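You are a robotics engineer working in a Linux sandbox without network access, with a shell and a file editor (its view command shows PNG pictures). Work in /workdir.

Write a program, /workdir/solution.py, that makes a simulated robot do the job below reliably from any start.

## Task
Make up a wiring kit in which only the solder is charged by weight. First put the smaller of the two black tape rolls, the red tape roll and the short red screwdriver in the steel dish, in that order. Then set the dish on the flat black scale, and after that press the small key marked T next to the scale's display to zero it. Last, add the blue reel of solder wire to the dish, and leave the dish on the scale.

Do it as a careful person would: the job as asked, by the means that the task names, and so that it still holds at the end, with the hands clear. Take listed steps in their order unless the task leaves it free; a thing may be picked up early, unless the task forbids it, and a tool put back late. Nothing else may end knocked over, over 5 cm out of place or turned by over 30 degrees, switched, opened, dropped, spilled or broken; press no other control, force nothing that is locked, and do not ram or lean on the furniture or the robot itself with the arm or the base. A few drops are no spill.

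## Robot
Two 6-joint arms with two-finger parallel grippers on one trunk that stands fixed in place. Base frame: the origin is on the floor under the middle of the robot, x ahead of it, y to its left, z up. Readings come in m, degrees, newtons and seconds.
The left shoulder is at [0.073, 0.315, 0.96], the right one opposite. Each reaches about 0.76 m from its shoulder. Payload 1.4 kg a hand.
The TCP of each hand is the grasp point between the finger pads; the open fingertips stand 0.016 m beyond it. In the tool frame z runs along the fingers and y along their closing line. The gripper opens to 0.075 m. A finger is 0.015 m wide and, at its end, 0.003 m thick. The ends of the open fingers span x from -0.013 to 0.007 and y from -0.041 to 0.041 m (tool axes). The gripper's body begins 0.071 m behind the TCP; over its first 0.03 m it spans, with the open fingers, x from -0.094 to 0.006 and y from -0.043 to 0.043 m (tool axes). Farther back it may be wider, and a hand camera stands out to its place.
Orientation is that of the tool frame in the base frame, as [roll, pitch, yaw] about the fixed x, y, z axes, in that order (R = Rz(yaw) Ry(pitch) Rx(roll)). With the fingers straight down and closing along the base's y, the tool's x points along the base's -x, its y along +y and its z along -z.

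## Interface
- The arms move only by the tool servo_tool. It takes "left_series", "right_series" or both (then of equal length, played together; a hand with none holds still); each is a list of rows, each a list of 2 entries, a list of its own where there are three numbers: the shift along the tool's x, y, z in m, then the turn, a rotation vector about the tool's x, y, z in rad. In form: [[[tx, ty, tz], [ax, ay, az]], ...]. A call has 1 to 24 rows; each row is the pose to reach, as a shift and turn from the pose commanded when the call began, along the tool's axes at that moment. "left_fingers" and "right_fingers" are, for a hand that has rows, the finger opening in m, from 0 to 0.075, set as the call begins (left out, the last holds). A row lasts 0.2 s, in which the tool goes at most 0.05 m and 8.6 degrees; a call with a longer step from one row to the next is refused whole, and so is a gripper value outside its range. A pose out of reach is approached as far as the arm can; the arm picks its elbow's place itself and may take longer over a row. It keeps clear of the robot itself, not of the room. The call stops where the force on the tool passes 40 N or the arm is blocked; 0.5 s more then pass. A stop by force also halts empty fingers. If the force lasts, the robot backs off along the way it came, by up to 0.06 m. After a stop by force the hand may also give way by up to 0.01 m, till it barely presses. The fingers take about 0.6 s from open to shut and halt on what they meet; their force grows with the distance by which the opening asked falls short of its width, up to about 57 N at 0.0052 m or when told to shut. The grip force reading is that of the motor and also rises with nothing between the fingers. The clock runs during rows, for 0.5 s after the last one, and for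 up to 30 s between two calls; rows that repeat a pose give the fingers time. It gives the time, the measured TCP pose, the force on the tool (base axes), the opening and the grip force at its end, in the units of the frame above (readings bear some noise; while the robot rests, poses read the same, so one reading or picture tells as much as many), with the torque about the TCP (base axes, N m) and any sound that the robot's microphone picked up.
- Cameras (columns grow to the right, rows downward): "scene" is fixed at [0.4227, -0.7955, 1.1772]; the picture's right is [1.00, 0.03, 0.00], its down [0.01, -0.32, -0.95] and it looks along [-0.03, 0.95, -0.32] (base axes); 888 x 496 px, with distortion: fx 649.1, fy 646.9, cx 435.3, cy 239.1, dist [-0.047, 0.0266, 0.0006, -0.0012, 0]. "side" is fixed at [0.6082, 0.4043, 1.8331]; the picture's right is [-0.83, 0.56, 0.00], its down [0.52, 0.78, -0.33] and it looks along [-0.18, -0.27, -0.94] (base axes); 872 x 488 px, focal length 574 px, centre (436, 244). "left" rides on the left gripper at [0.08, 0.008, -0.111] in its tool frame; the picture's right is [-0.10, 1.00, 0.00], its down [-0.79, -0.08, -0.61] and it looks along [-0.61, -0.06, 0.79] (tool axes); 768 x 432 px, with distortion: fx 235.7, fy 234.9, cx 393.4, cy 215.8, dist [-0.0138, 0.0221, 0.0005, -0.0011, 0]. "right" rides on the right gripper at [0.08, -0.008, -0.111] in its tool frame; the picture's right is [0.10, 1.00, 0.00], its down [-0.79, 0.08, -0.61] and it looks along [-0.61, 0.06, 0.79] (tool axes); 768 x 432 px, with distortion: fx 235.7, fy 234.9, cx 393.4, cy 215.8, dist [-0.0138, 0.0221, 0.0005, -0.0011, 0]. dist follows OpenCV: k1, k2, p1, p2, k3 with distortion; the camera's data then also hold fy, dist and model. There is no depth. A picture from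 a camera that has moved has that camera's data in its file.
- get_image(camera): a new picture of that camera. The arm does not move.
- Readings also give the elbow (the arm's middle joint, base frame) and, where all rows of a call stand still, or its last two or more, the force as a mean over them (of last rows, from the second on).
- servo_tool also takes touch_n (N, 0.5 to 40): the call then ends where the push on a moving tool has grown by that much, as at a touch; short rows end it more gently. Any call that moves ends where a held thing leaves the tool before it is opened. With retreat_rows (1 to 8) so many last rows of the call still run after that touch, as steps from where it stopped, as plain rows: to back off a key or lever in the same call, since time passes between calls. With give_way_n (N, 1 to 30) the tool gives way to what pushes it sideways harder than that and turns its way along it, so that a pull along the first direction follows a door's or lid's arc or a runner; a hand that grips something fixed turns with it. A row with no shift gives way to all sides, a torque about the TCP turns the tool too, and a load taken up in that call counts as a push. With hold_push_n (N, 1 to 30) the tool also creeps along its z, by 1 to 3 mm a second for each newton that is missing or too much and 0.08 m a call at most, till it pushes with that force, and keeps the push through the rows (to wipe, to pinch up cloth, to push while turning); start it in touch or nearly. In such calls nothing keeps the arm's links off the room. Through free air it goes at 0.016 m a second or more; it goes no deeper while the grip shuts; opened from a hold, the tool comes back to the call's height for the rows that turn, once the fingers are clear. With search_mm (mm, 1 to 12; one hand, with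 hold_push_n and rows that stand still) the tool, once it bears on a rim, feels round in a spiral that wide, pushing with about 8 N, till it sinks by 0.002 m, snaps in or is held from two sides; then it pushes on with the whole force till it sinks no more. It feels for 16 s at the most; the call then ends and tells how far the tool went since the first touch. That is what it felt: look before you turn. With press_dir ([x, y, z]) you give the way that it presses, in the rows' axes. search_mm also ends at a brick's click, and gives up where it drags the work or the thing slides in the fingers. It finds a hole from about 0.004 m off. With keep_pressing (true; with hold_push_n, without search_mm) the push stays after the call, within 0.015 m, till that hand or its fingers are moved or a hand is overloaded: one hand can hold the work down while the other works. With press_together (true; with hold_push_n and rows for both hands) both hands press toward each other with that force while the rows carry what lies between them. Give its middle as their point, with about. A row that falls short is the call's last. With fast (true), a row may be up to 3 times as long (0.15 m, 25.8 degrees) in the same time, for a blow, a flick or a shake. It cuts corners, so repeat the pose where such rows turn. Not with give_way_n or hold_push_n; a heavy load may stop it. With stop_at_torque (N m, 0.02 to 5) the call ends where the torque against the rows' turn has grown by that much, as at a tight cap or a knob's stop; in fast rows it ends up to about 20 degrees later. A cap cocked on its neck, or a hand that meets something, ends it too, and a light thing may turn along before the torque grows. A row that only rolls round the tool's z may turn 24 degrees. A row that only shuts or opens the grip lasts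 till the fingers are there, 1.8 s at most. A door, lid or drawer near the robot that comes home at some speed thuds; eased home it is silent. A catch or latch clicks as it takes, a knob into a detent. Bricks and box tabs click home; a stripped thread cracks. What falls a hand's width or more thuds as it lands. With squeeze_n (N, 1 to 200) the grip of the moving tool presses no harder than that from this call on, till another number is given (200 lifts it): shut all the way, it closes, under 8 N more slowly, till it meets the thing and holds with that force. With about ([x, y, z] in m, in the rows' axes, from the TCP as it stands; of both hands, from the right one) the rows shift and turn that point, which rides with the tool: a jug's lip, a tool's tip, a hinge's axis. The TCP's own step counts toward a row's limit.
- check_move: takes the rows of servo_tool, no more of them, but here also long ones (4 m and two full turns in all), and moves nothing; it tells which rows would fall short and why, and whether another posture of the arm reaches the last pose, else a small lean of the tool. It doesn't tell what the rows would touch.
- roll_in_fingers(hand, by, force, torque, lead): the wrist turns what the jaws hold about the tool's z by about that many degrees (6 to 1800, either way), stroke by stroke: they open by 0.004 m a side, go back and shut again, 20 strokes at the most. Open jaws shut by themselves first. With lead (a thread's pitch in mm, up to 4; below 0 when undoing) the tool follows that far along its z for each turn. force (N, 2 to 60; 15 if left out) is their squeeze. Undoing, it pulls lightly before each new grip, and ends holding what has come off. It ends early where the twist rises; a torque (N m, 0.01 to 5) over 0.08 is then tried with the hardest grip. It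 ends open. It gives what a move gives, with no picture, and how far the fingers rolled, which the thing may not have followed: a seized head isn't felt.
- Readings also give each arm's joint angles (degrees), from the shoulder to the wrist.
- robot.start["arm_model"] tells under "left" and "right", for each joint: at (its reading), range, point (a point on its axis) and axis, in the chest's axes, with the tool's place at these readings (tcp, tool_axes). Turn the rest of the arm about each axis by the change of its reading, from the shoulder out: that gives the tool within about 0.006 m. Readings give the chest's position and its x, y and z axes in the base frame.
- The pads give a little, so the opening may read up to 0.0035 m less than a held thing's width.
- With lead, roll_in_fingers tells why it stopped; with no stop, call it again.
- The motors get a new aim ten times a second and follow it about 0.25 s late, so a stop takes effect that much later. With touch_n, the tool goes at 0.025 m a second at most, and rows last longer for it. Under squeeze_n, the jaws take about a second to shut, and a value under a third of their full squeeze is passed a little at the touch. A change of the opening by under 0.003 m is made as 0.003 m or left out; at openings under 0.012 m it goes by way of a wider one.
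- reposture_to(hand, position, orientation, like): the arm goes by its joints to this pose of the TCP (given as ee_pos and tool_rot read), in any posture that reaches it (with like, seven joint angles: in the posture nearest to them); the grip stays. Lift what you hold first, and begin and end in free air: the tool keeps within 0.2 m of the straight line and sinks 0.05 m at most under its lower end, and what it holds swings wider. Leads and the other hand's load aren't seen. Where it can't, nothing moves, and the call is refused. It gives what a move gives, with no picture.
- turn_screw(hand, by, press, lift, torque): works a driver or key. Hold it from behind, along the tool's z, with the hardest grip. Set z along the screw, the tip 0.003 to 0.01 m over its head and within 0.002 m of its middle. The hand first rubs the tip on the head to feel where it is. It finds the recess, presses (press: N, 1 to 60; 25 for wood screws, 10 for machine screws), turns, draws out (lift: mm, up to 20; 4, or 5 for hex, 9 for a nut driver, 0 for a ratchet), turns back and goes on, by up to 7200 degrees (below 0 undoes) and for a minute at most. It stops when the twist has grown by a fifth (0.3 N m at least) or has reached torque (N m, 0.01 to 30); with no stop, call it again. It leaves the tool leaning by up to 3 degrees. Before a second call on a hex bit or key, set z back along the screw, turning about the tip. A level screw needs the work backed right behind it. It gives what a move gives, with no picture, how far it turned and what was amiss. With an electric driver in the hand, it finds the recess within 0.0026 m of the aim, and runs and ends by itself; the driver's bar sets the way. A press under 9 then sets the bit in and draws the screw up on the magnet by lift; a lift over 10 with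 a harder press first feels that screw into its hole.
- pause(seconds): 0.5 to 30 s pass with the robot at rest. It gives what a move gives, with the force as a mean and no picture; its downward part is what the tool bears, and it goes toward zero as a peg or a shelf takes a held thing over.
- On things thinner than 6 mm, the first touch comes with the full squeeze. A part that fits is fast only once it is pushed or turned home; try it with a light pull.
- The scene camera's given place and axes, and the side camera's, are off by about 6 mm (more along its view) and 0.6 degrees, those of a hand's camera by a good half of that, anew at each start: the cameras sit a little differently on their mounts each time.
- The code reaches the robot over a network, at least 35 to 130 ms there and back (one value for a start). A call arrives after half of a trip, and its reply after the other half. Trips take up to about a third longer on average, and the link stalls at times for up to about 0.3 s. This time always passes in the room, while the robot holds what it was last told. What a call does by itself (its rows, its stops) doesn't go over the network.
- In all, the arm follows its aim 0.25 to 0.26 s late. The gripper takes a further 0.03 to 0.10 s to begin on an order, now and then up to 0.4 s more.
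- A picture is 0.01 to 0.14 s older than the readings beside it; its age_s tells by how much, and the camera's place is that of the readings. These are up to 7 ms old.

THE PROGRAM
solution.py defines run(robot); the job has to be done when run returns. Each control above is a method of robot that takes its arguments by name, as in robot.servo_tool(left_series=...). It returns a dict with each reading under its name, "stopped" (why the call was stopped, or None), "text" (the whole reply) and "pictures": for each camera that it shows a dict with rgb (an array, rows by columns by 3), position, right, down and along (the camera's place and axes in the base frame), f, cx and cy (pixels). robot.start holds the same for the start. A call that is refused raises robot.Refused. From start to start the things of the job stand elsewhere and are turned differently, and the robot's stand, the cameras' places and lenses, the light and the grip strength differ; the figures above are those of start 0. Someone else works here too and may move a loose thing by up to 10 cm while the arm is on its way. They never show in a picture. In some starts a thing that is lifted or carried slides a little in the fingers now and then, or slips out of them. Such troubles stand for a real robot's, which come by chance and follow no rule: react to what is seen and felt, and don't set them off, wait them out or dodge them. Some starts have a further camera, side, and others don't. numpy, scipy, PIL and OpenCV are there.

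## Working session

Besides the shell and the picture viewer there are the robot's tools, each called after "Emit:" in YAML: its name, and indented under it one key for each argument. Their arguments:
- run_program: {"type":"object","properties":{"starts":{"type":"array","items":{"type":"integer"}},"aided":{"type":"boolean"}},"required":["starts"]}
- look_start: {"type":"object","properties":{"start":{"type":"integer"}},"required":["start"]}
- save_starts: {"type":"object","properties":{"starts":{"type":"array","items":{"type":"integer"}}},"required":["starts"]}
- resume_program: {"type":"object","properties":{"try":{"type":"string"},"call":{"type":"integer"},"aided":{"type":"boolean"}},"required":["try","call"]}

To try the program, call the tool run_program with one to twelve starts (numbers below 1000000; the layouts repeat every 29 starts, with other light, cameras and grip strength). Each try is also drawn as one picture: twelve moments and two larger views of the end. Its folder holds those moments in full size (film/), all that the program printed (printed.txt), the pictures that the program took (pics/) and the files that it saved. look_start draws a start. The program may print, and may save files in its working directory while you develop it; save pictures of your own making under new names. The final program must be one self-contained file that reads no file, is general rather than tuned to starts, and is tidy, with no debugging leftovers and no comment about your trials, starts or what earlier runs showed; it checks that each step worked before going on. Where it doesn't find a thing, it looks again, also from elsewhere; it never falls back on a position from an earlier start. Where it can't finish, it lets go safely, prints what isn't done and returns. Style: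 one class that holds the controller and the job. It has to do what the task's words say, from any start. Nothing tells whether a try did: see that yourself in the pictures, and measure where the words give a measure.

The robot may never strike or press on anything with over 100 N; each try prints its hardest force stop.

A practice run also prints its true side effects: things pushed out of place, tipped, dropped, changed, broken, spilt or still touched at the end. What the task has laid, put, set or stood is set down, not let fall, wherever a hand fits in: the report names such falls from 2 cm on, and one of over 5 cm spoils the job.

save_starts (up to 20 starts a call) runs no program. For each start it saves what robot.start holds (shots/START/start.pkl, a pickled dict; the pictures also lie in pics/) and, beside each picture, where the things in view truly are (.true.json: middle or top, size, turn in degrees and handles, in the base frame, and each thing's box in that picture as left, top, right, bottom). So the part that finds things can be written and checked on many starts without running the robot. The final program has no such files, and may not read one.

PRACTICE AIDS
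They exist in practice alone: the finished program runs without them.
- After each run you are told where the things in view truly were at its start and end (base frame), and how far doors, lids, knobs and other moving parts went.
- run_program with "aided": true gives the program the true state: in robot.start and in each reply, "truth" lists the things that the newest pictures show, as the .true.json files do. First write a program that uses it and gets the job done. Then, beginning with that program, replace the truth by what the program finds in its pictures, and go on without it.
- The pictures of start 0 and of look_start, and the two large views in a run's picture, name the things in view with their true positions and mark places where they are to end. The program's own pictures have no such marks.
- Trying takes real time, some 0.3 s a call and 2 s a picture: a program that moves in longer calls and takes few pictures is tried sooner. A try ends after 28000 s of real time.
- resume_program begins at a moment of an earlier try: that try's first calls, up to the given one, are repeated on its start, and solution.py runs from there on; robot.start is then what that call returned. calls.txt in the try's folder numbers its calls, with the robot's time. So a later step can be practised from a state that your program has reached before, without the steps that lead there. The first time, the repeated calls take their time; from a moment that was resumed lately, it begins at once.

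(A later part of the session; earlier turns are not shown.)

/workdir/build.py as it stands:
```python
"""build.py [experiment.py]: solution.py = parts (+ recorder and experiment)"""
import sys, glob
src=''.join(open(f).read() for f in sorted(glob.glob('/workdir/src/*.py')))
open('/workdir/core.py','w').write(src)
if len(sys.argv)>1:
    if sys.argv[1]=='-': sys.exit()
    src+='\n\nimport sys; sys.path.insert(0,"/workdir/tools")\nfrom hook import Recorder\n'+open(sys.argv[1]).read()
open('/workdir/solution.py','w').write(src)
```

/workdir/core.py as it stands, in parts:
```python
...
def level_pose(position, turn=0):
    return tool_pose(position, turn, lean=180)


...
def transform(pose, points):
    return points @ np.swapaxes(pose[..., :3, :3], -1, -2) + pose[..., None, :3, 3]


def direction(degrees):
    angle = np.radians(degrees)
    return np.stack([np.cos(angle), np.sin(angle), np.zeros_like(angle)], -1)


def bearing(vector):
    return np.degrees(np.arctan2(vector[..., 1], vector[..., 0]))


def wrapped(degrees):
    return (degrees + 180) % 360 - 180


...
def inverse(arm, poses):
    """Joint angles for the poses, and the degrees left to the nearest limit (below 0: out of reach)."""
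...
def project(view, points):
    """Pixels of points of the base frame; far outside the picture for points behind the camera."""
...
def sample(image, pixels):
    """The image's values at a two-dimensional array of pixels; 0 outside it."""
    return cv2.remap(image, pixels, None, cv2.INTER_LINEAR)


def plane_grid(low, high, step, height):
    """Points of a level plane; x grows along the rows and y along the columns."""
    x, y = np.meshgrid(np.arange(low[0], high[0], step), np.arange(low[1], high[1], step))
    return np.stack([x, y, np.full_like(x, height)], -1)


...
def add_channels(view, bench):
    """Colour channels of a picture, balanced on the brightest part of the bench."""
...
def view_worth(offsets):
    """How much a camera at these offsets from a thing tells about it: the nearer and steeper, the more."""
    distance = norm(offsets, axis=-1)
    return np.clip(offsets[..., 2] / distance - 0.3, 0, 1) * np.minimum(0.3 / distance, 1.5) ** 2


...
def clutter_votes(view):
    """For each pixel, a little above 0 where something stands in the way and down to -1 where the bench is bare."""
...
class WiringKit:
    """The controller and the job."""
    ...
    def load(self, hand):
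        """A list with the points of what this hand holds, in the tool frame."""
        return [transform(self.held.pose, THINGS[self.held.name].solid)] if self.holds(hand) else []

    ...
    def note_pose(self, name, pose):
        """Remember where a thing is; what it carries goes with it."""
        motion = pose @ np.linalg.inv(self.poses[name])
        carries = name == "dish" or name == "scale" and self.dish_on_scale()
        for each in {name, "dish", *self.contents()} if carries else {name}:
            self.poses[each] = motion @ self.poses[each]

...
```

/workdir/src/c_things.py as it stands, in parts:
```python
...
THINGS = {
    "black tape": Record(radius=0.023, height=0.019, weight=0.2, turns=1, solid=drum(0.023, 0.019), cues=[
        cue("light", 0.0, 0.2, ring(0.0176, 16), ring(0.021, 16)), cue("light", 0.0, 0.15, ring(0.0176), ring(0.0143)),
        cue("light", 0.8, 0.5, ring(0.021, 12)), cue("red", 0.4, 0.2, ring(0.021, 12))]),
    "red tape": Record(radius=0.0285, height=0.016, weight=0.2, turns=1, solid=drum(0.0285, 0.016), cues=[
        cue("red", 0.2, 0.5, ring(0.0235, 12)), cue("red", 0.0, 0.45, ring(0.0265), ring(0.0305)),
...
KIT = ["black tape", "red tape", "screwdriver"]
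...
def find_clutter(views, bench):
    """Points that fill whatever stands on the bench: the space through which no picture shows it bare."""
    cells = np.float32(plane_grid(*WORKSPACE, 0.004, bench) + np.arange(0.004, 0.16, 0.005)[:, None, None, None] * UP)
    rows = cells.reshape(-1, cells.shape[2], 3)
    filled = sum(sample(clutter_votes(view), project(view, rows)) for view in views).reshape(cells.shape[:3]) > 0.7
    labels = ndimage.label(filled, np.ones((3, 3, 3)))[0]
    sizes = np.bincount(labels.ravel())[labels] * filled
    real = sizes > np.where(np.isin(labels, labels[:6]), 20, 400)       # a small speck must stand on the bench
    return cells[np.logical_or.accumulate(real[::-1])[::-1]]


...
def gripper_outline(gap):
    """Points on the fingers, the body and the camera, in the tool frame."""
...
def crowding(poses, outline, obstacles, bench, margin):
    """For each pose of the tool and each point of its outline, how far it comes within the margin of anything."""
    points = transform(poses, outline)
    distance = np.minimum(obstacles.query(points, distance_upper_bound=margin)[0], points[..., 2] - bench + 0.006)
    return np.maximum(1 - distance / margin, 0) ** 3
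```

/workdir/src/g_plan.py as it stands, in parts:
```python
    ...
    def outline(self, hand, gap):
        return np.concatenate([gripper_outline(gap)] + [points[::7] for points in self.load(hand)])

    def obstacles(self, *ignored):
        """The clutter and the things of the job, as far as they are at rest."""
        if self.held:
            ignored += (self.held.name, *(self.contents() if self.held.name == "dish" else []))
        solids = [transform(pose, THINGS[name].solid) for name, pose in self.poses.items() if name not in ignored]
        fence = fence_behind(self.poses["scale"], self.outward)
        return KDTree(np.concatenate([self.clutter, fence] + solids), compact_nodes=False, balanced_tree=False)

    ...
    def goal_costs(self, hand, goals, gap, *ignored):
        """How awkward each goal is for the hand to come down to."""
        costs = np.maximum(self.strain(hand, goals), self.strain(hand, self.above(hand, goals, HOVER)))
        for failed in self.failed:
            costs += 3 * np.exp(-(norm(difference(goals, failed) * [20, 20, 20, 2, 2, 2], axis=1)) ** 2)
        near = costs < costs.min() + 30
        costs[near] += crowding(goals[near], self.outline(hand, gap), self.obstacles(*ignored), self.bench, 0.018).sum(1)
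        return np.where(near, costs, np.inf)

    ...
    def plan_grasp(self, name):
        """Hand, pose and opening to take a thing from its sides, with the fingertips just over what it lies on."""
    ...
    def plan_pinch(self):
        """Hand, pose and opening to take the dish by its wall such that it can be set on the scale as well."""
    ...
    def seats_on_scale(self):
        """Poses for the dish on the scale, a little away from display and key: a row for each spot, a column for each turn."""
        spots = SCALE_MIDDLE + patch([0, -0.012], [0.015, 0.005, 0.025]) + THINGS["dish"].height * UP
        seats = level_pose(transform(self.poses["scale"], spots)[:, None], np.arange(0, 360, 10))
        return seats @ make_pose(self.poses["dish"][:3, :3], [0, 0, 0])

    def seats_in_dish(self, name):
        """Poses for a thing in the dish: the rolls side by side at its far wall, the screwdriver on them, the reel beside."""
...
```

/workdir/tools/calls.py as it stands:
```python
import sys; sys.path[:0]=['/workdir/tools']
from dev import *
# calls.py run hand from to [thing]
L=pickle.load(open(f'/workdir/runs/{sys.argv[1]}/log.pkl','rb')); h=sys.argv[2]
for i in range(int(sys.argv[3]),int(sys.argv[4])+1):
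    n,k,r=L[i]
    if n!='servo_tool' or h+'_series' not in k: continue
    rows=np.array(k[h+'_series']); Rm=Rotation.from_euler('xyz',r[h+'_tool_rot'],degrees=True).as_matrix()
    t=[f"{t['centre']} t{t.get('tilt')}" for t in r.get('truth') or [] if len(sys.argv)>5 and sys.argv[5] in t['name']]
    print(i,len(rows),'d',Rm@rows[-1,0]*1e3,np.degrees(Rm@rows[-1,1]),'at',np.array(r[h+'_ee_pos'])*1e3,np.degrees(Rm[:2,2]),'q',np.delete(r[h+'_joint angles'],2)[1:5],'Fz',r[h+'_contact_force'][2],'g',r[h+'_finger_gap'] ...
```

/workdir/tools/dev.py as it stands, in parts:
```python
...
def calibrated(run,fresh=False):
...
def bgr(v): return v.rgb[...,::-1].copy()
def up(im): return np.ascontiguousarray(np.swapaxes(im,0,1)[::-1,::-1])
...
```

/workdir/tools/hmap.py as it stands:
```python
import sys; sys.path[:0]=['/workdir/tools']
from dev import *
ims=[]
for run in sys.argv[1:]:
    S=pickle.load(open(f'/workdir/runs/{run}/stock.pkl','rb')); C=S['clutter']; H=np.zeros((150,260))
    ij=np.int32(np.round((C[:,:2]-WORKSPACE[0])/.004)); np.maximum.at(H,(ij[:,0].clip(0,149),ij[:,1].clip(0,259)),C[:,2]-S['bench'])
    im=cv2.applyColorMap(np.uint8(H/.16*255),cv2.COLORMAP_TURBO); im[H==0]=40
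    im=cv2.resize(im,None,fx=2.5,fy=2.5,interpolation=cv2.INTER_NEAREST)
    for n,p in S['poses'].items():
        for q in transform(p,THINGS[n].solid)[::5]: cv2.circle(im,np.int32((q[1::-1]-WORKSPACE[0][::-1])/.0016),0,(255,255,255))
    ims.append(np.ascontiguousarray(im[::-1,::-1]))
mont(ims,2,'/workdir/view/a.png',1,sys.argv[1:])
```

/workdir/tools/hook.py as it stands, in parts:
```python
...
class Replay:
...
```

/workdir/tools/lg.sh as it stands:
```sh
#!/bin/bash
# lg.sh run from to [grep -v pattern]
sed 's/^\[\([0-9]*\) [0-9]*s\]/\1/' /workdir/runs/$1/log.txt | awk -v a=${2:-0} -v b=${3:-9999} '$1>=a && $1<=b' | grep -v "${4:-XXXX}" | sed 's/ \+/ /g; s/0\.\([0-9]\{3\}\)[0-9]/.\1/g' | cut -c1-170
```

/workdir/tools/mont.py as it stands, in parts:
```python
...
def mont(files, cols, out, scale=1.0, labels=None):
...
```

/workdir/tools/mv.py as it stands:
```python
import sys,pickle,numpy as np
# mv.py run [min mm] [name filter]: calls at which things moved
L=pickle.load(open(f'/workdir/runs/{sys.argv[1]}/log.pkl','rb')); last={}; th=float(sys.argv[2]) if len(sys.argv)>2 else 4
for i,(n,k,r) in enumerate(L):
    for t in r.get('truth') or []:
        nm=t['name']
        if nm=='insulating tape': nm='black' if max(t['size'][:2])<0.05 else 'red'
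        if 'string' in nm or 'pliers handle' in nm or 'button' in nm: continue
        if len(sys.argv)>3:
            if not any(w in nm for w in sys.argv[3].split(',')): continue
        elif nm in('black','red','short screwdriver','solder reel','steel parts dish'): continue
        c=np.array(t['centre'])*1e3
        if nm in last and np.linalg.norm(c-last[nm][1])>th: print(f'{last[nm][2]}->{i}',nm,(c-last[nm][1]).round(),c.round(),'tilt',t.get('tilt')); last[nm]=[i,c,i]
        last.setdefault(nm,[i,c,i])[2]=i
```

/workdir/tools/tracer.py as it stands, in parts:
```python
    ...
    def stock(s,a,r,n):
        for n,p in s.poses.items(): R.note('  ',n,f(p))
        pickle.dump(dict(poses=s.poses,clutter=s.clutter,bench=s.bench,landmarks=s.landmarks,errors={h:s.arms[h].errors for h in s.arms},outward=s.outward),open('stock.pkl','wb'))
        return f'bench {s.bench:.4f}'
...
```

View /workdir/view/a.png

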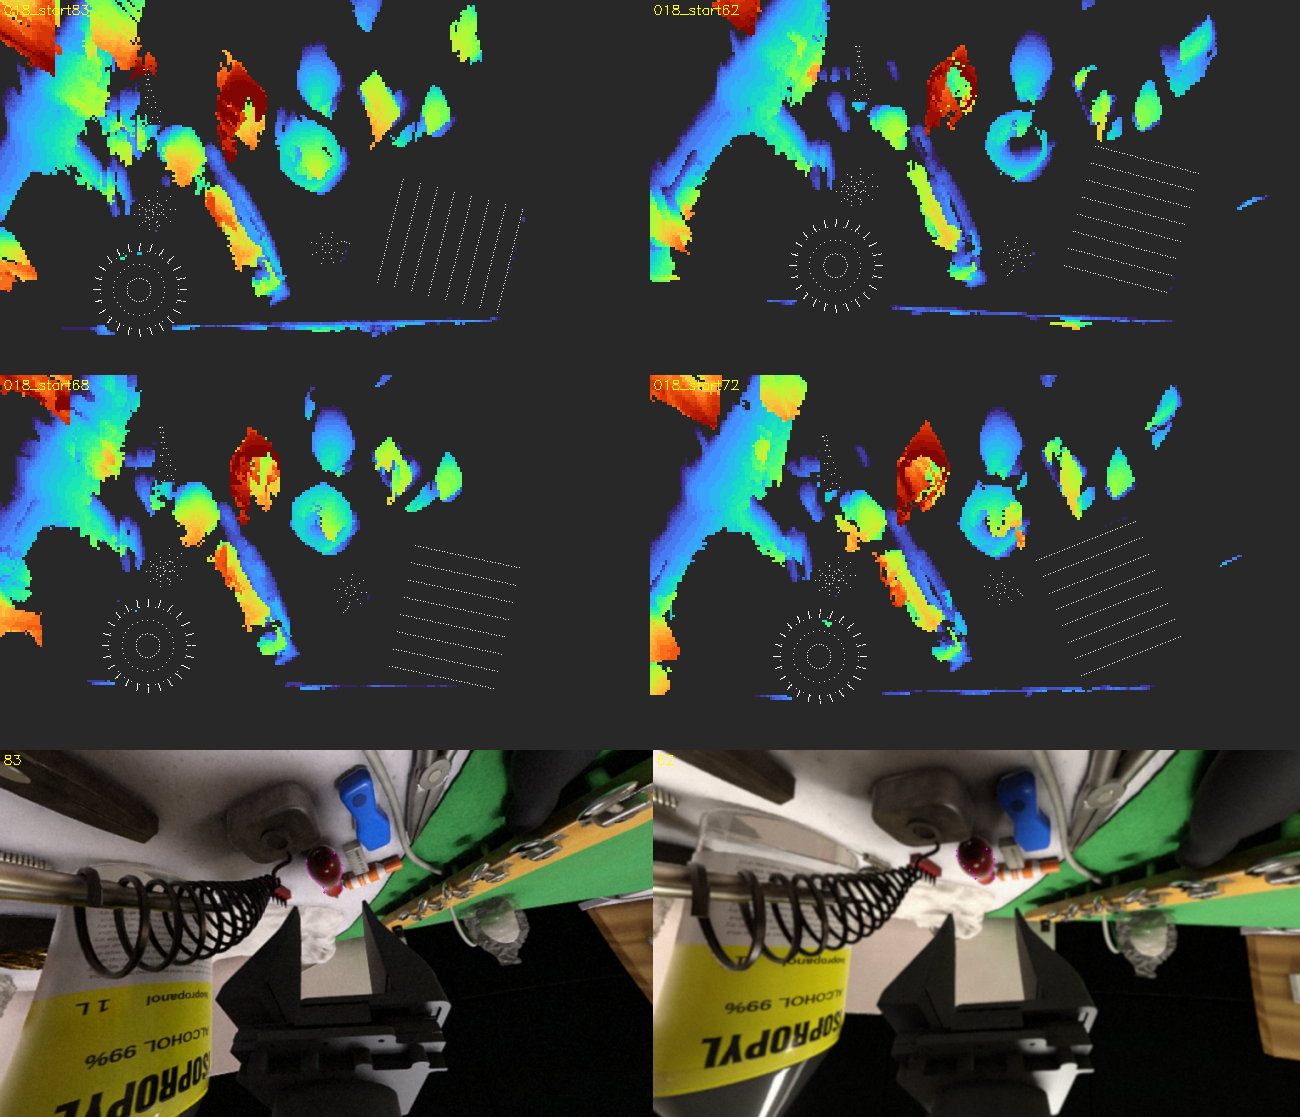

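```bash
cd /workdir && cat > /tmp/t6.py <<'EOF'
import sys; sys.path[:0]=['/workdir/tools']
from dev import *
ims=[];lab=[]
for run in sys.argv[1:]:
    R,k,V=calibrated('runs/'+run); S=pickle.load(open(f'runs/{run}/stock.pkl','rb')); b=S['bench']
    for v in V: add_channels(v,b)
    c=S['poses']['screwdriver'][:3,3]
    for h in (.02,.04,.06,.08):
        G=np.float32(plane_grid(c[:2]-[.2,.13],c[:2]+[.08,.13],.002,b+h))
        s=sum(sample(clutter_votes(v),project(v,G)) for v in V)
        im=cv2.applyColorMap(np.uint8(np.clip(s/3,0,1)*255),cv2.COLORMAP_TURBO); im[s<.7]//=3
        ims.append(up(im)); lab.append(f'{run[9:]} {h}')
    G=np.float32(plane_grid(c[:2]-[.2,.13],c[:2]+[.08,.13],.002,b))
    ims.append(up(sample(bgr(V[4]),project(V[4],G)))); lab.append('')
mont(ims,5,'/workdir/view/a.png',2,lab)
EOF
python3 /tmp/t6.py 018_start83 018_start62 018_start72
```

```text
(no output)
```

View /workdir/view/a.png

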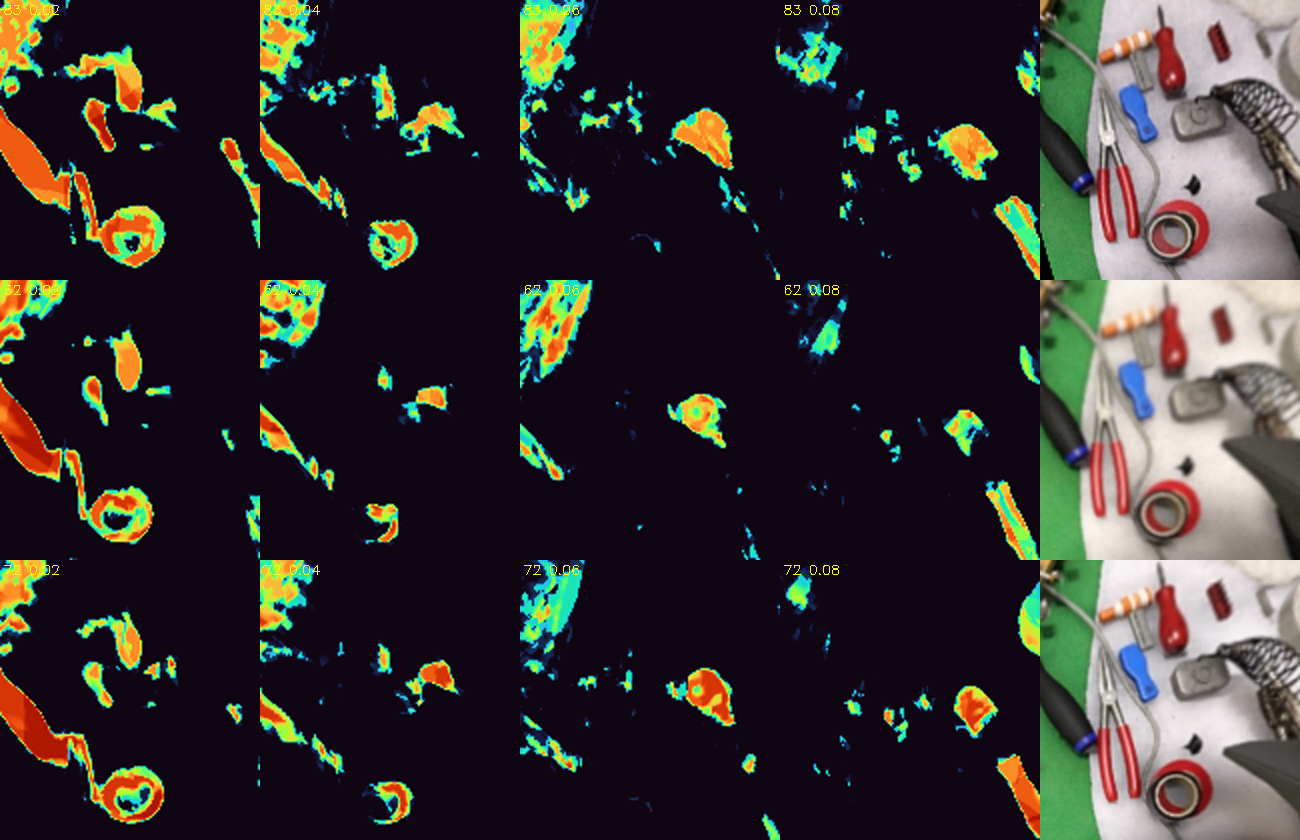

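```bash
cd /workdir && python3 - <<'EOF'
def sub(f,a,b):
    s=open(f).read(); assert s.count(a)==1,(f,a,s.count(a)); open(f,'w').write(s.replace(a,b))
sub('src/c_things.py','''    labels = ndimage.label(filled, np.ones((3, 3, 3)))[0]
''','''    filled[6:] = ndimage.binary_opening(filled[6:], np.ones((1, 3, 3)))        # thin streaks over low things
    labels = ndimage.label(filled, np.ones((3, 3, 3)))[0]
''')
sub('src/c_things.py','20, 400)','20, 150)')
EOF
python3 build.py - && cat > tools/restock.py <<'EOF'
import sys; sys.path[:0]=['/workdir/tools']
from dev import *
# recompute the clutter of runs with the present code -> stock2.pkl
for run in sys.argv[1:]:
    R,k,V=calibrated('runs/'+run); S=pickle.load(open(f'runs/{run}/stock.pkl','rb')); b=S['bench']
    for v in V: add_channels(v,b)
    C=find_clutter(V,b)
    for name,pose in S['poses'].items():
        d=KDTree(transform(pose,THINGS[name].solid)[:,:2]).query(C[:,:2])[0]; C=C[(d>0.007)|(C[:,2]>pose[2,3]+0.04)]
    S['clutter']=C; pickle.dump(S,open(f'runs/{run}/stock2.pkl','wb'))
EOF
sed -i 's/stock.pkl/stock2.pkl/; s/fx=2.5,fy=2.5/fx=1.65,fy=1.65/; s/\/.0016/\/(.004\/1.65)/; s/mont(ims,2/mont(ims,3/' tools/hmap.py
(python3 tools/restock.py 018_start{62,66,68,69,71,72,73,77,83} &  python3 tools/restock.py 018_start84 015_start{0,3,34,35,41,46,47,52}; wait); python3 tools/hmap.py 018_start{62,66,68,69,71,72,73,77,83,84} 015_start{0,3,34,35,41,46,47,52}
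```

```text
(no output)
```

View /workdir/view/a.png

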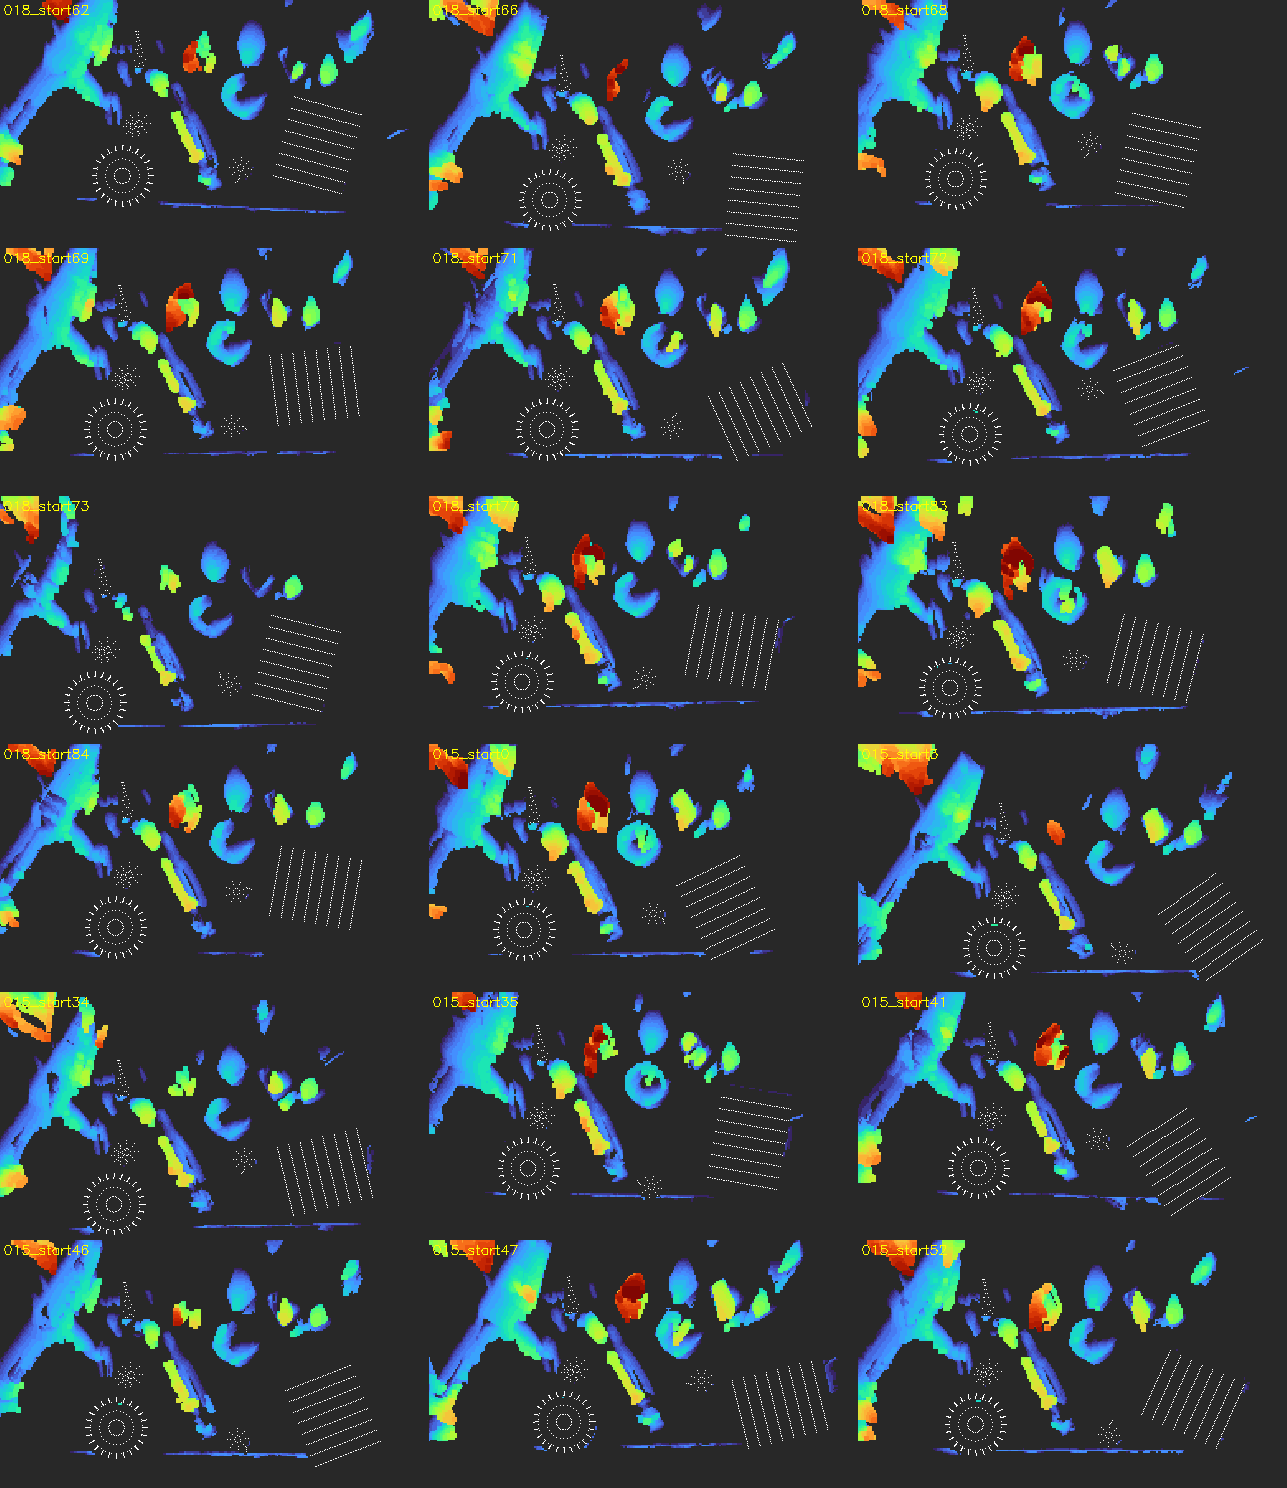

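```bash
cd /workdir && python3 - <<'EOF'
def sub(f,a,b):
    s=open(f).read(); assert s.count(a)==1,(f,a,s.count(a)); open(f,'w').write(s.replace(a,b))
sub('src/c_things.py','''    filled[6:] = ndimage.binary_opening(filled[6:], np.ones((1, 3, 3)))        # thin streaks over low things
''','''    cores = ndimage.binary_erosion(filled[6:], np.ones((1, 3, 3)))      # thin streaks over low things have none
    filled[6:] = ndimage.binary_dilation(cores, np.ones((3, 3, 3)), iterations=3, mask=filled[6:])
''')
sub('src/c_things.py','20, 150)','20, 250)')
sub('src/c_things.py','distance_upper_bound=margin)','distance_upper_bound=np.max(margin))')
sub('src/g_plan.py','''        costs[near] += crowding(goals[near], self.outline(hand, gap), self.obstacles(*ignored), self.bench, 0.018).sum(1)
''','''        outline = self.outline(hand, gap)
        margins = np.where(outline[:, 2] < -0.06, 0.035, 0.018)         # wider for the gripper's body and camera
        costs[near] += crowding(goals[near], outline, self.obstacles(*ignored), self.bench, margins).sum(1)
''')
EOF
python3 build.py - ; (python3 tools/restock.py 018_start{62,66,68,69,71,72,73,77,83} &  python3 tools/restock.py 018_start84 015_start{0,3,34,35,41,46,47,52}; wait); cat > tools/plans.py <<'EOF'
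import sys; sys.path[:0]=['/workdir/tools']
from dev import *
runs=[os.path.dirname(f) for f in sorted(glob.glob('/workdir/runs/*/stock2.pkl'))]
def kit(d):
    S=pickle.load(open(d+'/stock2.pkl','rb')); k=WiringKit(Replay(d)); k.poses,k.clutter,k.bench,k.outward=S['poses'],S['clutter'],S['bench'],S['outward']; return k
def frame(k):
    a,b=k.poses['screwdriver'][:3,3],k.poses['dish'][:3,3]; return level_pose([a[0],a[1],k.bench],bearing(a-b))
def hlt(p):
    z=p[:3,2]; h=bearing(p[:3,1])-90
    return f'h{wrapped(h):.0f} l{np.degrees(np.arcsin(z@direction(h))):.0f} t{-np.degrees(np.arcsin(z@direction(h+90))):.0f}'
K=[kit(d) for d in runs]
P=np.concatenate([np.unique(np.round(transform(np.linalg.inv(frame(k)),k.clutter)/.005),axis=0) for k in K]); u,c=np.unique(P,axis=0,return_counts=True)
pool=u[c>=.25*len(K)]*.005; tree=KDTree(pool[pool[:,2]>.03])
def clear(k,g,gap):
    O=gripper_outline(gap); return tree.query(transform(np.linalg.inv(frame(k))@g,O[O[:,2]<-.06]))[0].min()*1e3
if __name__=='__main__':
  for d,k in zip(runs,K):
    out=f'{d.split("start")[1]:>3} '
    for n in KIT+['reel']:
        if n=='reel':
            h,g,o=k.plan_pinch(); out+=f'| dish {h[0]} {hlt(g)} c{clear(k,g,o):.0f} '; k.note_pose('dish',k.seats_on_scale()[0,0])
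        h,g,o=k.plan_grasp(n); q=np.degrees(inverse(k.arms[h],g)[0][2]); out+=f'| {n[:3]} {hlt(g)} c{clear(k,g,o):.0f} q{q:.0f} '
        k.poses[n]=k.seats_in_dish(n).reshape(-1,4,4)[0]
    print(out)
EOF
python3 tools/plans.py
```

```text
  0 | bla h40 l8 t0 c13 q67 | red h-70 l32 t-0 c13 q80 | scr h4 l36 t10 c9 q46 | dish l h89 l32 t16 c10 | ree h50 l16 t-0 c6 q69 
  3 | bla h-60 l8 t-0 c2 q82 | red h40 l8 t0 c5 q79 | scr h9 l30 t5 c1 q52 | dish r h90 l31 t17 c5 | ree h40 l8 t0 c6 q106 
 34 | bla h50 l0 t-0 c15 q85 | red h-60 l32 t0 c14 q109 | scr h5 l30 t5 c7 q67 | dish l h-91 l28 t-17 c1 | ree h10 l8 t-0 c2 q63 
 35 | bla h40 l8 t0 c14 q54 | red h-50 l24 t-0 c5 q75 | scr h8 l42 t9 c2 q48 | dish l h89 l33 t17 c4 | ree h70 l16 t-0 c2 q86 
 41 | bla h-70 l8 t0 c3 q53 | red h-60 l16 t0 c3 q61 | scr h7 l42 t9 c1 q42 | dish l h74 l32 t17 c6 | ree h50 l16 t-0 c17 q55 
 46 | bla h-70 l8 t0 c2 q69 | red h50 l0 t-0 c6 q54 | scr h7 l36 t10 c4 q47 | dish l h75 l30 t18 c4 | ree h30 l8 t-0 c2 q86 
 47 | bla h40 l8 t0 c17 q58 | red h-60 l16 t0 c3 q66 | scr h10 l39 t9 c3 q43 | dish r h89 l32 t17 c5 | ree h-80 l8 t0 c28 q54 
 52 | bla h-60 l8 t-0 c2 q64 | red h40 l8 t0 c4 q60 | scr h3 l39 t9 c4 q49 | dish r h104 l33 t17 c5 | ree h-10 l8 t0 c1 q91 
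 62 | bla h-70 l8 t0 c2 q52 | red h-60 l16 t0 c1 q60 | scr h10 l42 t9 c3 q42 | dish l h74 l33 t17 c8 | ree h-30 l0 t-0 c2 q55 
 66 | bla h50 l0 t-0 c17 q73 | red h-70 l32 t-0 c14 q95 | scr h2 l33 t5 c5 q55 | dish r h104 l32 t17 c3 | ree h20 l8 t-0 c26 q69 
 68 | bla h-70 l24 t0 c21 q70 | red h-70 l32 t-0 c13 q73 | scr h3 l42 t9 c1 q49 | dish l h89 l33 t17 c5 | ree h-10 l24 t-0 c2 q55 
 69 | bla h-60 l16 t0 c12 q71 | red h40 l16 t0 c4 q70 | scr h14 l42 t4 c2 q51 | dish l h74 l32 t16 c5 | ree h80 l16 t0 c2 q78 
 71 | bla h-70 l8 t0 c2 q61 | red h-60 l16 t0 c4 q68 | scr h13 l39 t9 c2 q46 | dish l h74 l32 t16 c7 | ree h-20 l8 t0 c3 q76 
 72 | bla h-60 l24 t0 c21 q83 | red h-70 l40 t0 c16 q85 | scr h5 l39 t9 c5 q52 | dish l h-76 l27 t-18 c2 | ree h60 l24 t-0 c25 q60 
 73 | bla h-60 l8 t-0 c2 q88 | red h40 l8 t0 c3 q86 | scr h5 l27 t5 c10 q53 | dish l h89 l33 t15 c9 | ree h40 l8 t0 c5 q73 
 77 | bla h40 l8 t0 c15 q66 | red h-60 l32 t0 c12 q85 | scr h8 l36 t10 c7 q45 | dish l h89 l32 t17 c4 | ree h-50 l8 t-0 c2 q59 
 83 | bla h40 l8 t0 c18 q73 | red h-60 l32 t0 c14 q90 | scr h9 l36 t10 c7 q53 | dish l h89 l32 t17 c5 | ree h100 l16 t-0 c26 q46 
 84 | bla h-70 l8 t0 c2 q64 | red h40 l8 t0 c6 q59 | scr h13 l39 t5 c3 q44 | dish l h-91 l28 t-18 c2 | ree h-80 l0 t-0 c2 q46 
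```

```bash
cd /workdir && cat > /tmp/t7.py <<'EOF'
import sys; sys.path[:0]=['/workdir/tools']
from dev import *
ims=[];lab=[]
for run in sys.argv[1:]:
    R,k,V=calibrated('runs/'+run); S=pickle.load(open(f'runs/{run}/stock.pkl','rb')); b=S['bench']
    for v in V: add_channels(v,b)
    c=S['poses']['red tape'][:3,3]
    G=np.float32(plane_grid(c[:2]-[.08,.08],c[:2]+[.08,.08],.001,b+.003))
    W=np.array([sample(v.clear,project(v,G))*view_worth(v.pose[:3,3]-c)**2 for v in V]); W/=W.sum(0)+1e-6
    L=(W*np.array([sample(v.channels['light'],project(v,G)) for v in V])).sum(0)
    top=cv2.morphologyEx(np.float32(L),cv2.MORPH_TOPHAT,cv2.getStructuringElement(cv2.MORPH_ELLIPSE,(7,7)))
    blk=cv2.morphologyEx(np.float32(L),cv2.MORPH_BLACKHAT,cv2.getStructuringElement(cv2.MORPH_ELLIPSE,(7,7)))
    for a in (L,top*8,blk*8): ims.append(up(cv2.cvtColor(np.uint8(np.clip(a*230,0,255)),cv2.COLOR_GRAY2BGR))); lab.append(run[9:])
mont(ims,6,'/workdir/view/a.png',1.3,lab)
EOF
python3 /tmp/t7.py 018_start83 018_start62 018_start73 018_start84
```

```text
(no output)
```

View /workdir/view/a.png

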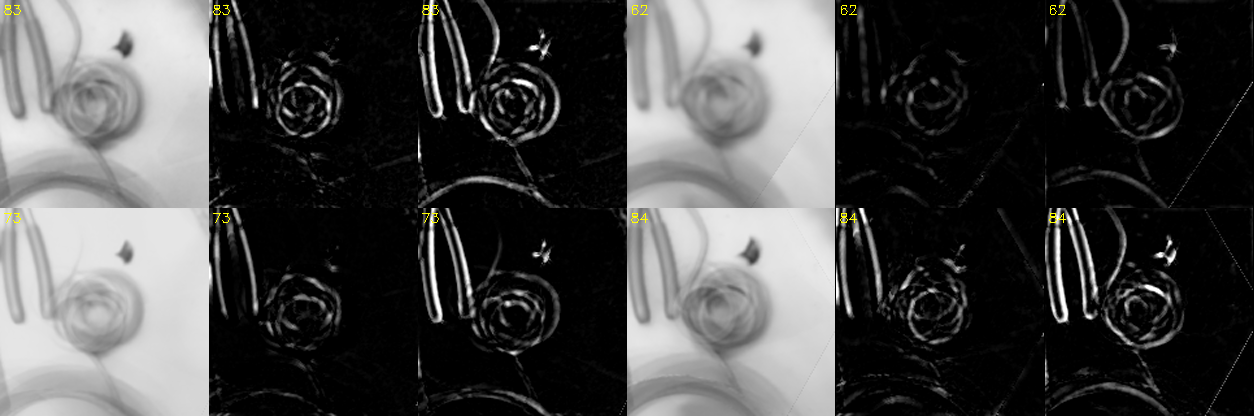

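```bash
cd /workdir && python3 tools/calls.py 018_start77 right 209 215 reel | cut -c1-230; python3 tools/calls.py 018_start83 right 210 216 reel | cut -c1-230; python3 - <<'EOF'
import pickle
for s,c in((77,214),(83,215)):
    L=pickle.load(open(f'/workdir/runs/018_start{s}/log.pkl','rb'))
    print([l for l in L[c][2]['text'].split('\n') if 'sound' in l or 'right_grip' in l or 'heard' in l], [t for t in L[c][2]['truth'] if 'reel' in t['name']][0]['size'])
EOF
```

```text
209 2 d [  0.8  -1.1 -13.8] [-0.  -0.   0.2] at [420.2  28.9 779.1] [ 4.5 -6.4] q [59.6 60.2 60.9 97.8] Fz 0.2 g 0.0719 [0.421, 0.031, 0.783] t0  
210 1 d [0. 0. 0.] [0. 0. 0.] at [420.2  28.2 778.3] [ 4.4 -6.5] q [59.7 60.2 60.8 97.8] Fz 0.9 g 0.0549 [0.419, 0.03, 0.783] t0  
211 1 d [0. 0. 0.] [0. 0. 0.] at [420.4  28.1 778.2] [ 4.4 -6.4] q [59.7 60.2 60.8 97.8] Fz 2.5 g 0.0512 [0.419, 0.029, 0.783] t0  
212 1 d [0. 0. 0.] [0. 0. 0.] at [419.9  28.6 778.1] [ 4.4 -6.4] q [59.7 60.2 60.8 97.8] Fz 2.5 g 0.0505 [0.419, 0.029, 0.783] t0  
213 10 d [ 2.8  3.3 60.9] [ 0.8 -0.9 -0.2] at [418.2  25.7 817.5] [ 3.6 -7. ] q [57.4 55.5 68.8 97.8] Fz -2.8 g 0.0505 [0.416, 0.027, 0.821] t1  
214 18 d [  -0.2 -102.9   49.2] [ 1.5  2.3 27.2] at [396.4   4.3 874.2] [ 3.8 -6.8] q [46.  63.4 72.1 97.7] Fz 0.3 g 0.0 [0.407, 0.018, 0.783] t0 stopped in row 7 (right hand): the held thing left the tool; the commanded pose is n
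215 1 d [0. 0. 0.] [0. 0. 0.] at [396.2   4.3 874.3] [ 3.7 -6.8] q [46.  63.4 72.1 97.7] Fz -0.3 g 0.075 [0.407, 0.018, 0.783] t0  
210 2 d [  1.1  -0.9 -12.4] [ 0.1 -0.2 -0.2] at [486.4  29.6 784.5] [-1.5 24.7] q [61.6 56.1 48.2 68.5] Fz 1.2 g 0.0718 [0.487, 0.021, 0.783] t0  
211 1 d [0. 0. 0.] [0. 0. 0.] at [486.2  29.7 784.3] [-1.5 24.6] q [61.6 56.1 48.2 68.5] Fz 0.9 g 0.0548 [0.487, 0.021, 0.783] t0  
212 1 d [0. 0. 0.] [0. 0. 0.] at [486.5  29.6 784.3] [-1.5 24.7] q [61.6 56.1 48.2 68.5] Fz 2.2 g 0.0514 [0.487, 0.02, 0.783] t0  
213 1 d [0. 0. 0.] [0. 0. 0.] at [486.6  30.4 784.7] [-1.4 25. ] q [61.5 56.3 47.8 68.3] Fz 2.9 g 0.0503 [0.487, 0.021, 0.784] t1  
214 11 d [ 4.2  4.4 63.6] [ 1.2 -1.1  0. ] at [483.3  28.4 821.5] [-2.3 24.3] q [59.4 51.6 55.8 68.3] Fz -3.2 g 0.0503 [0.483, 0.018, 0.819] t1  
215 23 d [ -24.6 -113.4   60.8] [ -3.    1.4 -35.9] at [481.6  26.9 834.2] [-2.  24.6] q [57.7 52.  56.8 68.3] Fz -0.4 g 0.0 [0.49, 0.02, 0.783] t0 stopped in row 2 (right hand): the held thing left the tool; the commanded pose is
216 8 d [ 0.3 -0.2 50. ] [-0.  0. -0.] at [483.5  28.4 884.1] [-1.7 24.7] q [57.9 40.3 67.9 68.3] Fz -1.6 g 0.0 [0.49, 0.02, 0.783] t0  
['right_gripper_force: 32.5'] [0.061, 0.052, 0.046]
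['right_gripper_force: 33.6'] [0.061, 0.052, 0.046]
```

```bash
cd /workdir && bash tools/lg.sh 018_start72 222 252 'travel\|viewpoint\|fingers' | cut -c1-140 | grep -v '>[a-z]'; python3 tools/mv.py 018_start72 1.5 reel,dish,red,black | tail -9
```

```text
223 settle right (.516,-.006,.814 h60 lean24 tilt-0) .003 -> [-1.6 -0.7 -1.7] n=1 lag=[-3.2 1.9 -5.4] F=[-1.3, -2.1, 0.7]
224 look right -> #18 s6 q3=57 res=[ 1.6 -0.1 -2.8 -0.2 0. -0. ]
224 refine reel [.519,-.002,.776 y-96 t0,0] 0.86 shift [ 0.9 -1. 0. ]
224 confirm reel -> True 
226 settle right (.516,-.007,.797 h60 lean24 tilt-0) .002 .020 -> [ 0.9 -0.4 0.5] n=2 lag=[-2.5 0.7 -7.9] F=[-4.2, -2.6, 2.7]
227 settle right (.516,-.007,.781 h60 lean24 tilt-0) .002 .020 -> [ 1.2 -1.4 1.8] n=1 lag=[-1.5 -0.8 -6.1] F=[0.1, -0.5, 2.5]
228 settle right (.516,-.007,.769 h60 lean24 tilt-0) -> [ 1. -0.2 0.3] n=1 lag=[-0.7 -1. -5.7] F=[-0.5, -0.1, 1.2]
228 lower right (.516,-.007,.769 h60 lean24 tilt-0) .020 -> -.000 
232 plan_release <(36, 4, 4)> -> right (.454,-.189,.806 h6 lean24 tilt-0) .062 
235 settle right (.454,-.189,.851 h6 lean24 tilt-0) .003 -> [1.9 1. 0.8] n=1 lag=[ 3.2 -2.2 -0.8] F=[0.4, -0.4, 1.6]
236 look right -> #19 s1 q3=106 res=[ 0.3 0.8 0.2 0. -0. 0.1]
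236 refine dish [.486,-.187,.814 y-40 t-2,-2] 0.64 shift [-5.5 -7.5 0. ]
236 confirm dish -> False 
238 look right -> #20 s10 q3=94 res=[-0. -0.1 -0.4 -0. 0. 0.1]
238 search dish [.483,-.182,.814 y0 t0,0] 0.66 views 1
240 look right -> #21 s5 q3=107 res=[ 0.1 1.4 0.9 0.1 -0.1 0.1]
240 search dish [.483,-.183,.814 y0 t0,0] 0.62 views 2
240 find right dish -> <2> [.483,-.183,.814 y-40 t-2,-2]
240 plan_release <(36, 4, 4)> -> right (.445,-.192,.806 h6 lean24 tilt-0) .062 
242 settle right (.445,-.192,.851 h6 lean24 tilt-0) .003 -> [-0.9 -0.2 0.6] n=1 lag=[5.8 1.7 3.7] F=[-6.3, -2.5, -1.0]
243 look right -> #22 s2 q3=108 res=[ 0.2 -0.8 0.6 -0. -0. -0. ]
243 refine dish [.486,-.186,.814 y-40 t-2,-2] 0.64 shift [ 2.9 -3.1 0. ]
243 confirm dish -> True 
245 settle right (.447,-.194,.832 h6 lean24 tilt-0) .002 .012 -> [ 1. -0.7 1.2] n=2 lag=[ 2.1 -1.1 -0.2] F=[-5.5, -2.8, 0.1]
247 settle right (.447,-.194,.816 h6 lean24 tilt-0) .002 .012 -> [-4.5 -0.8 -3.2] n=2 lag=[-5. -2.6 -7.3] F=[1.9, 1.3, 4.5]
247 settle right (.447,-.194,.804 h6 lean24 tilt-0) -> [ -4.5 -0.8 -15.2] n=0 lag=[-5. -2.6 -7.3] F=[1.9, 1.3, 4.5]
247 lower right (.447,-.194,.804 h6 lean24 tilt-0) .012 -> .015 
236->237 solder reel [-17. 106.  39.] [438. -92. 904.] tilt 1
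238->239 solder reel [ -15. -198.   40.] [ 423. -290.  944.] tilt 2
240->241 solder reel [ 24.  85. -82.] [ 447. -205.  862.] tilt 0
241->242 solder reel [ 5.  1. -1.] [ 452. -204.  861.] tilt 1
243->244 solder reel [  5.   2. -12.] [ 457. -202.  849.] tilt 1
244->245 solder reel [-5. -1. -7.] [ 452. -203.  842.] tilt 1
245->246 solder reel [  3.   1. -11.] [ 455. -202.  831.] tilt 1
246->247 solder reel [2. 0. 0.] [ 457. -202.  831.] tilt 2
248->249 solder reel [ -5.  -3. -10.] [ 452. -205.  821.] tilt 20
```

```bash
cd /workdir && python3 tools/sum.py 015 018 | grep -o "^[0-9_a-z]* \|MOVED.*" | paste -s -d' ' | sed "s/'screwdriver bit': \[[0-9, ]*\]//g; s/'lid': \[[0-9, ]*\]//g; s/ 01[58]_start/\n/g" | cut -c1-150; grep -h -B2 -A6 "confirm red tape -> False" runs/015_start52/log.txt | cut -c1-130 | grep -v travel
```

```text
015_start0  MOVED {, 'black': [173], 'reel': [192], 'long spring': [192]}                        
3  MOVED {, 'black': [168]}
34  MOVED {, 'black': [152]}
35  MOVED {}  
41  MOVED {, 'black': [165]}                      
46  MOVED {, 'soldering iron': [227]}    
47  MOVED {, 'handle rest': [161], 'iron stand': [161]}        
52   
62  MOVED {, 'black': [201]}  
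66  MOVED {}
68 
69  MOVED {}
71   
72  MOVED {}
73  MOVED {'large screwdriver': [88], 'sixth tuner key': [88], 'fifth tuner key': [105], , 'black': [145], 'guitar neck': [187]}    
77  MOVED {, 'black': [159]}  
83  MOVED {, 'soldering iron': [135]}  
84  MOVED {'black': [107], }                      
```

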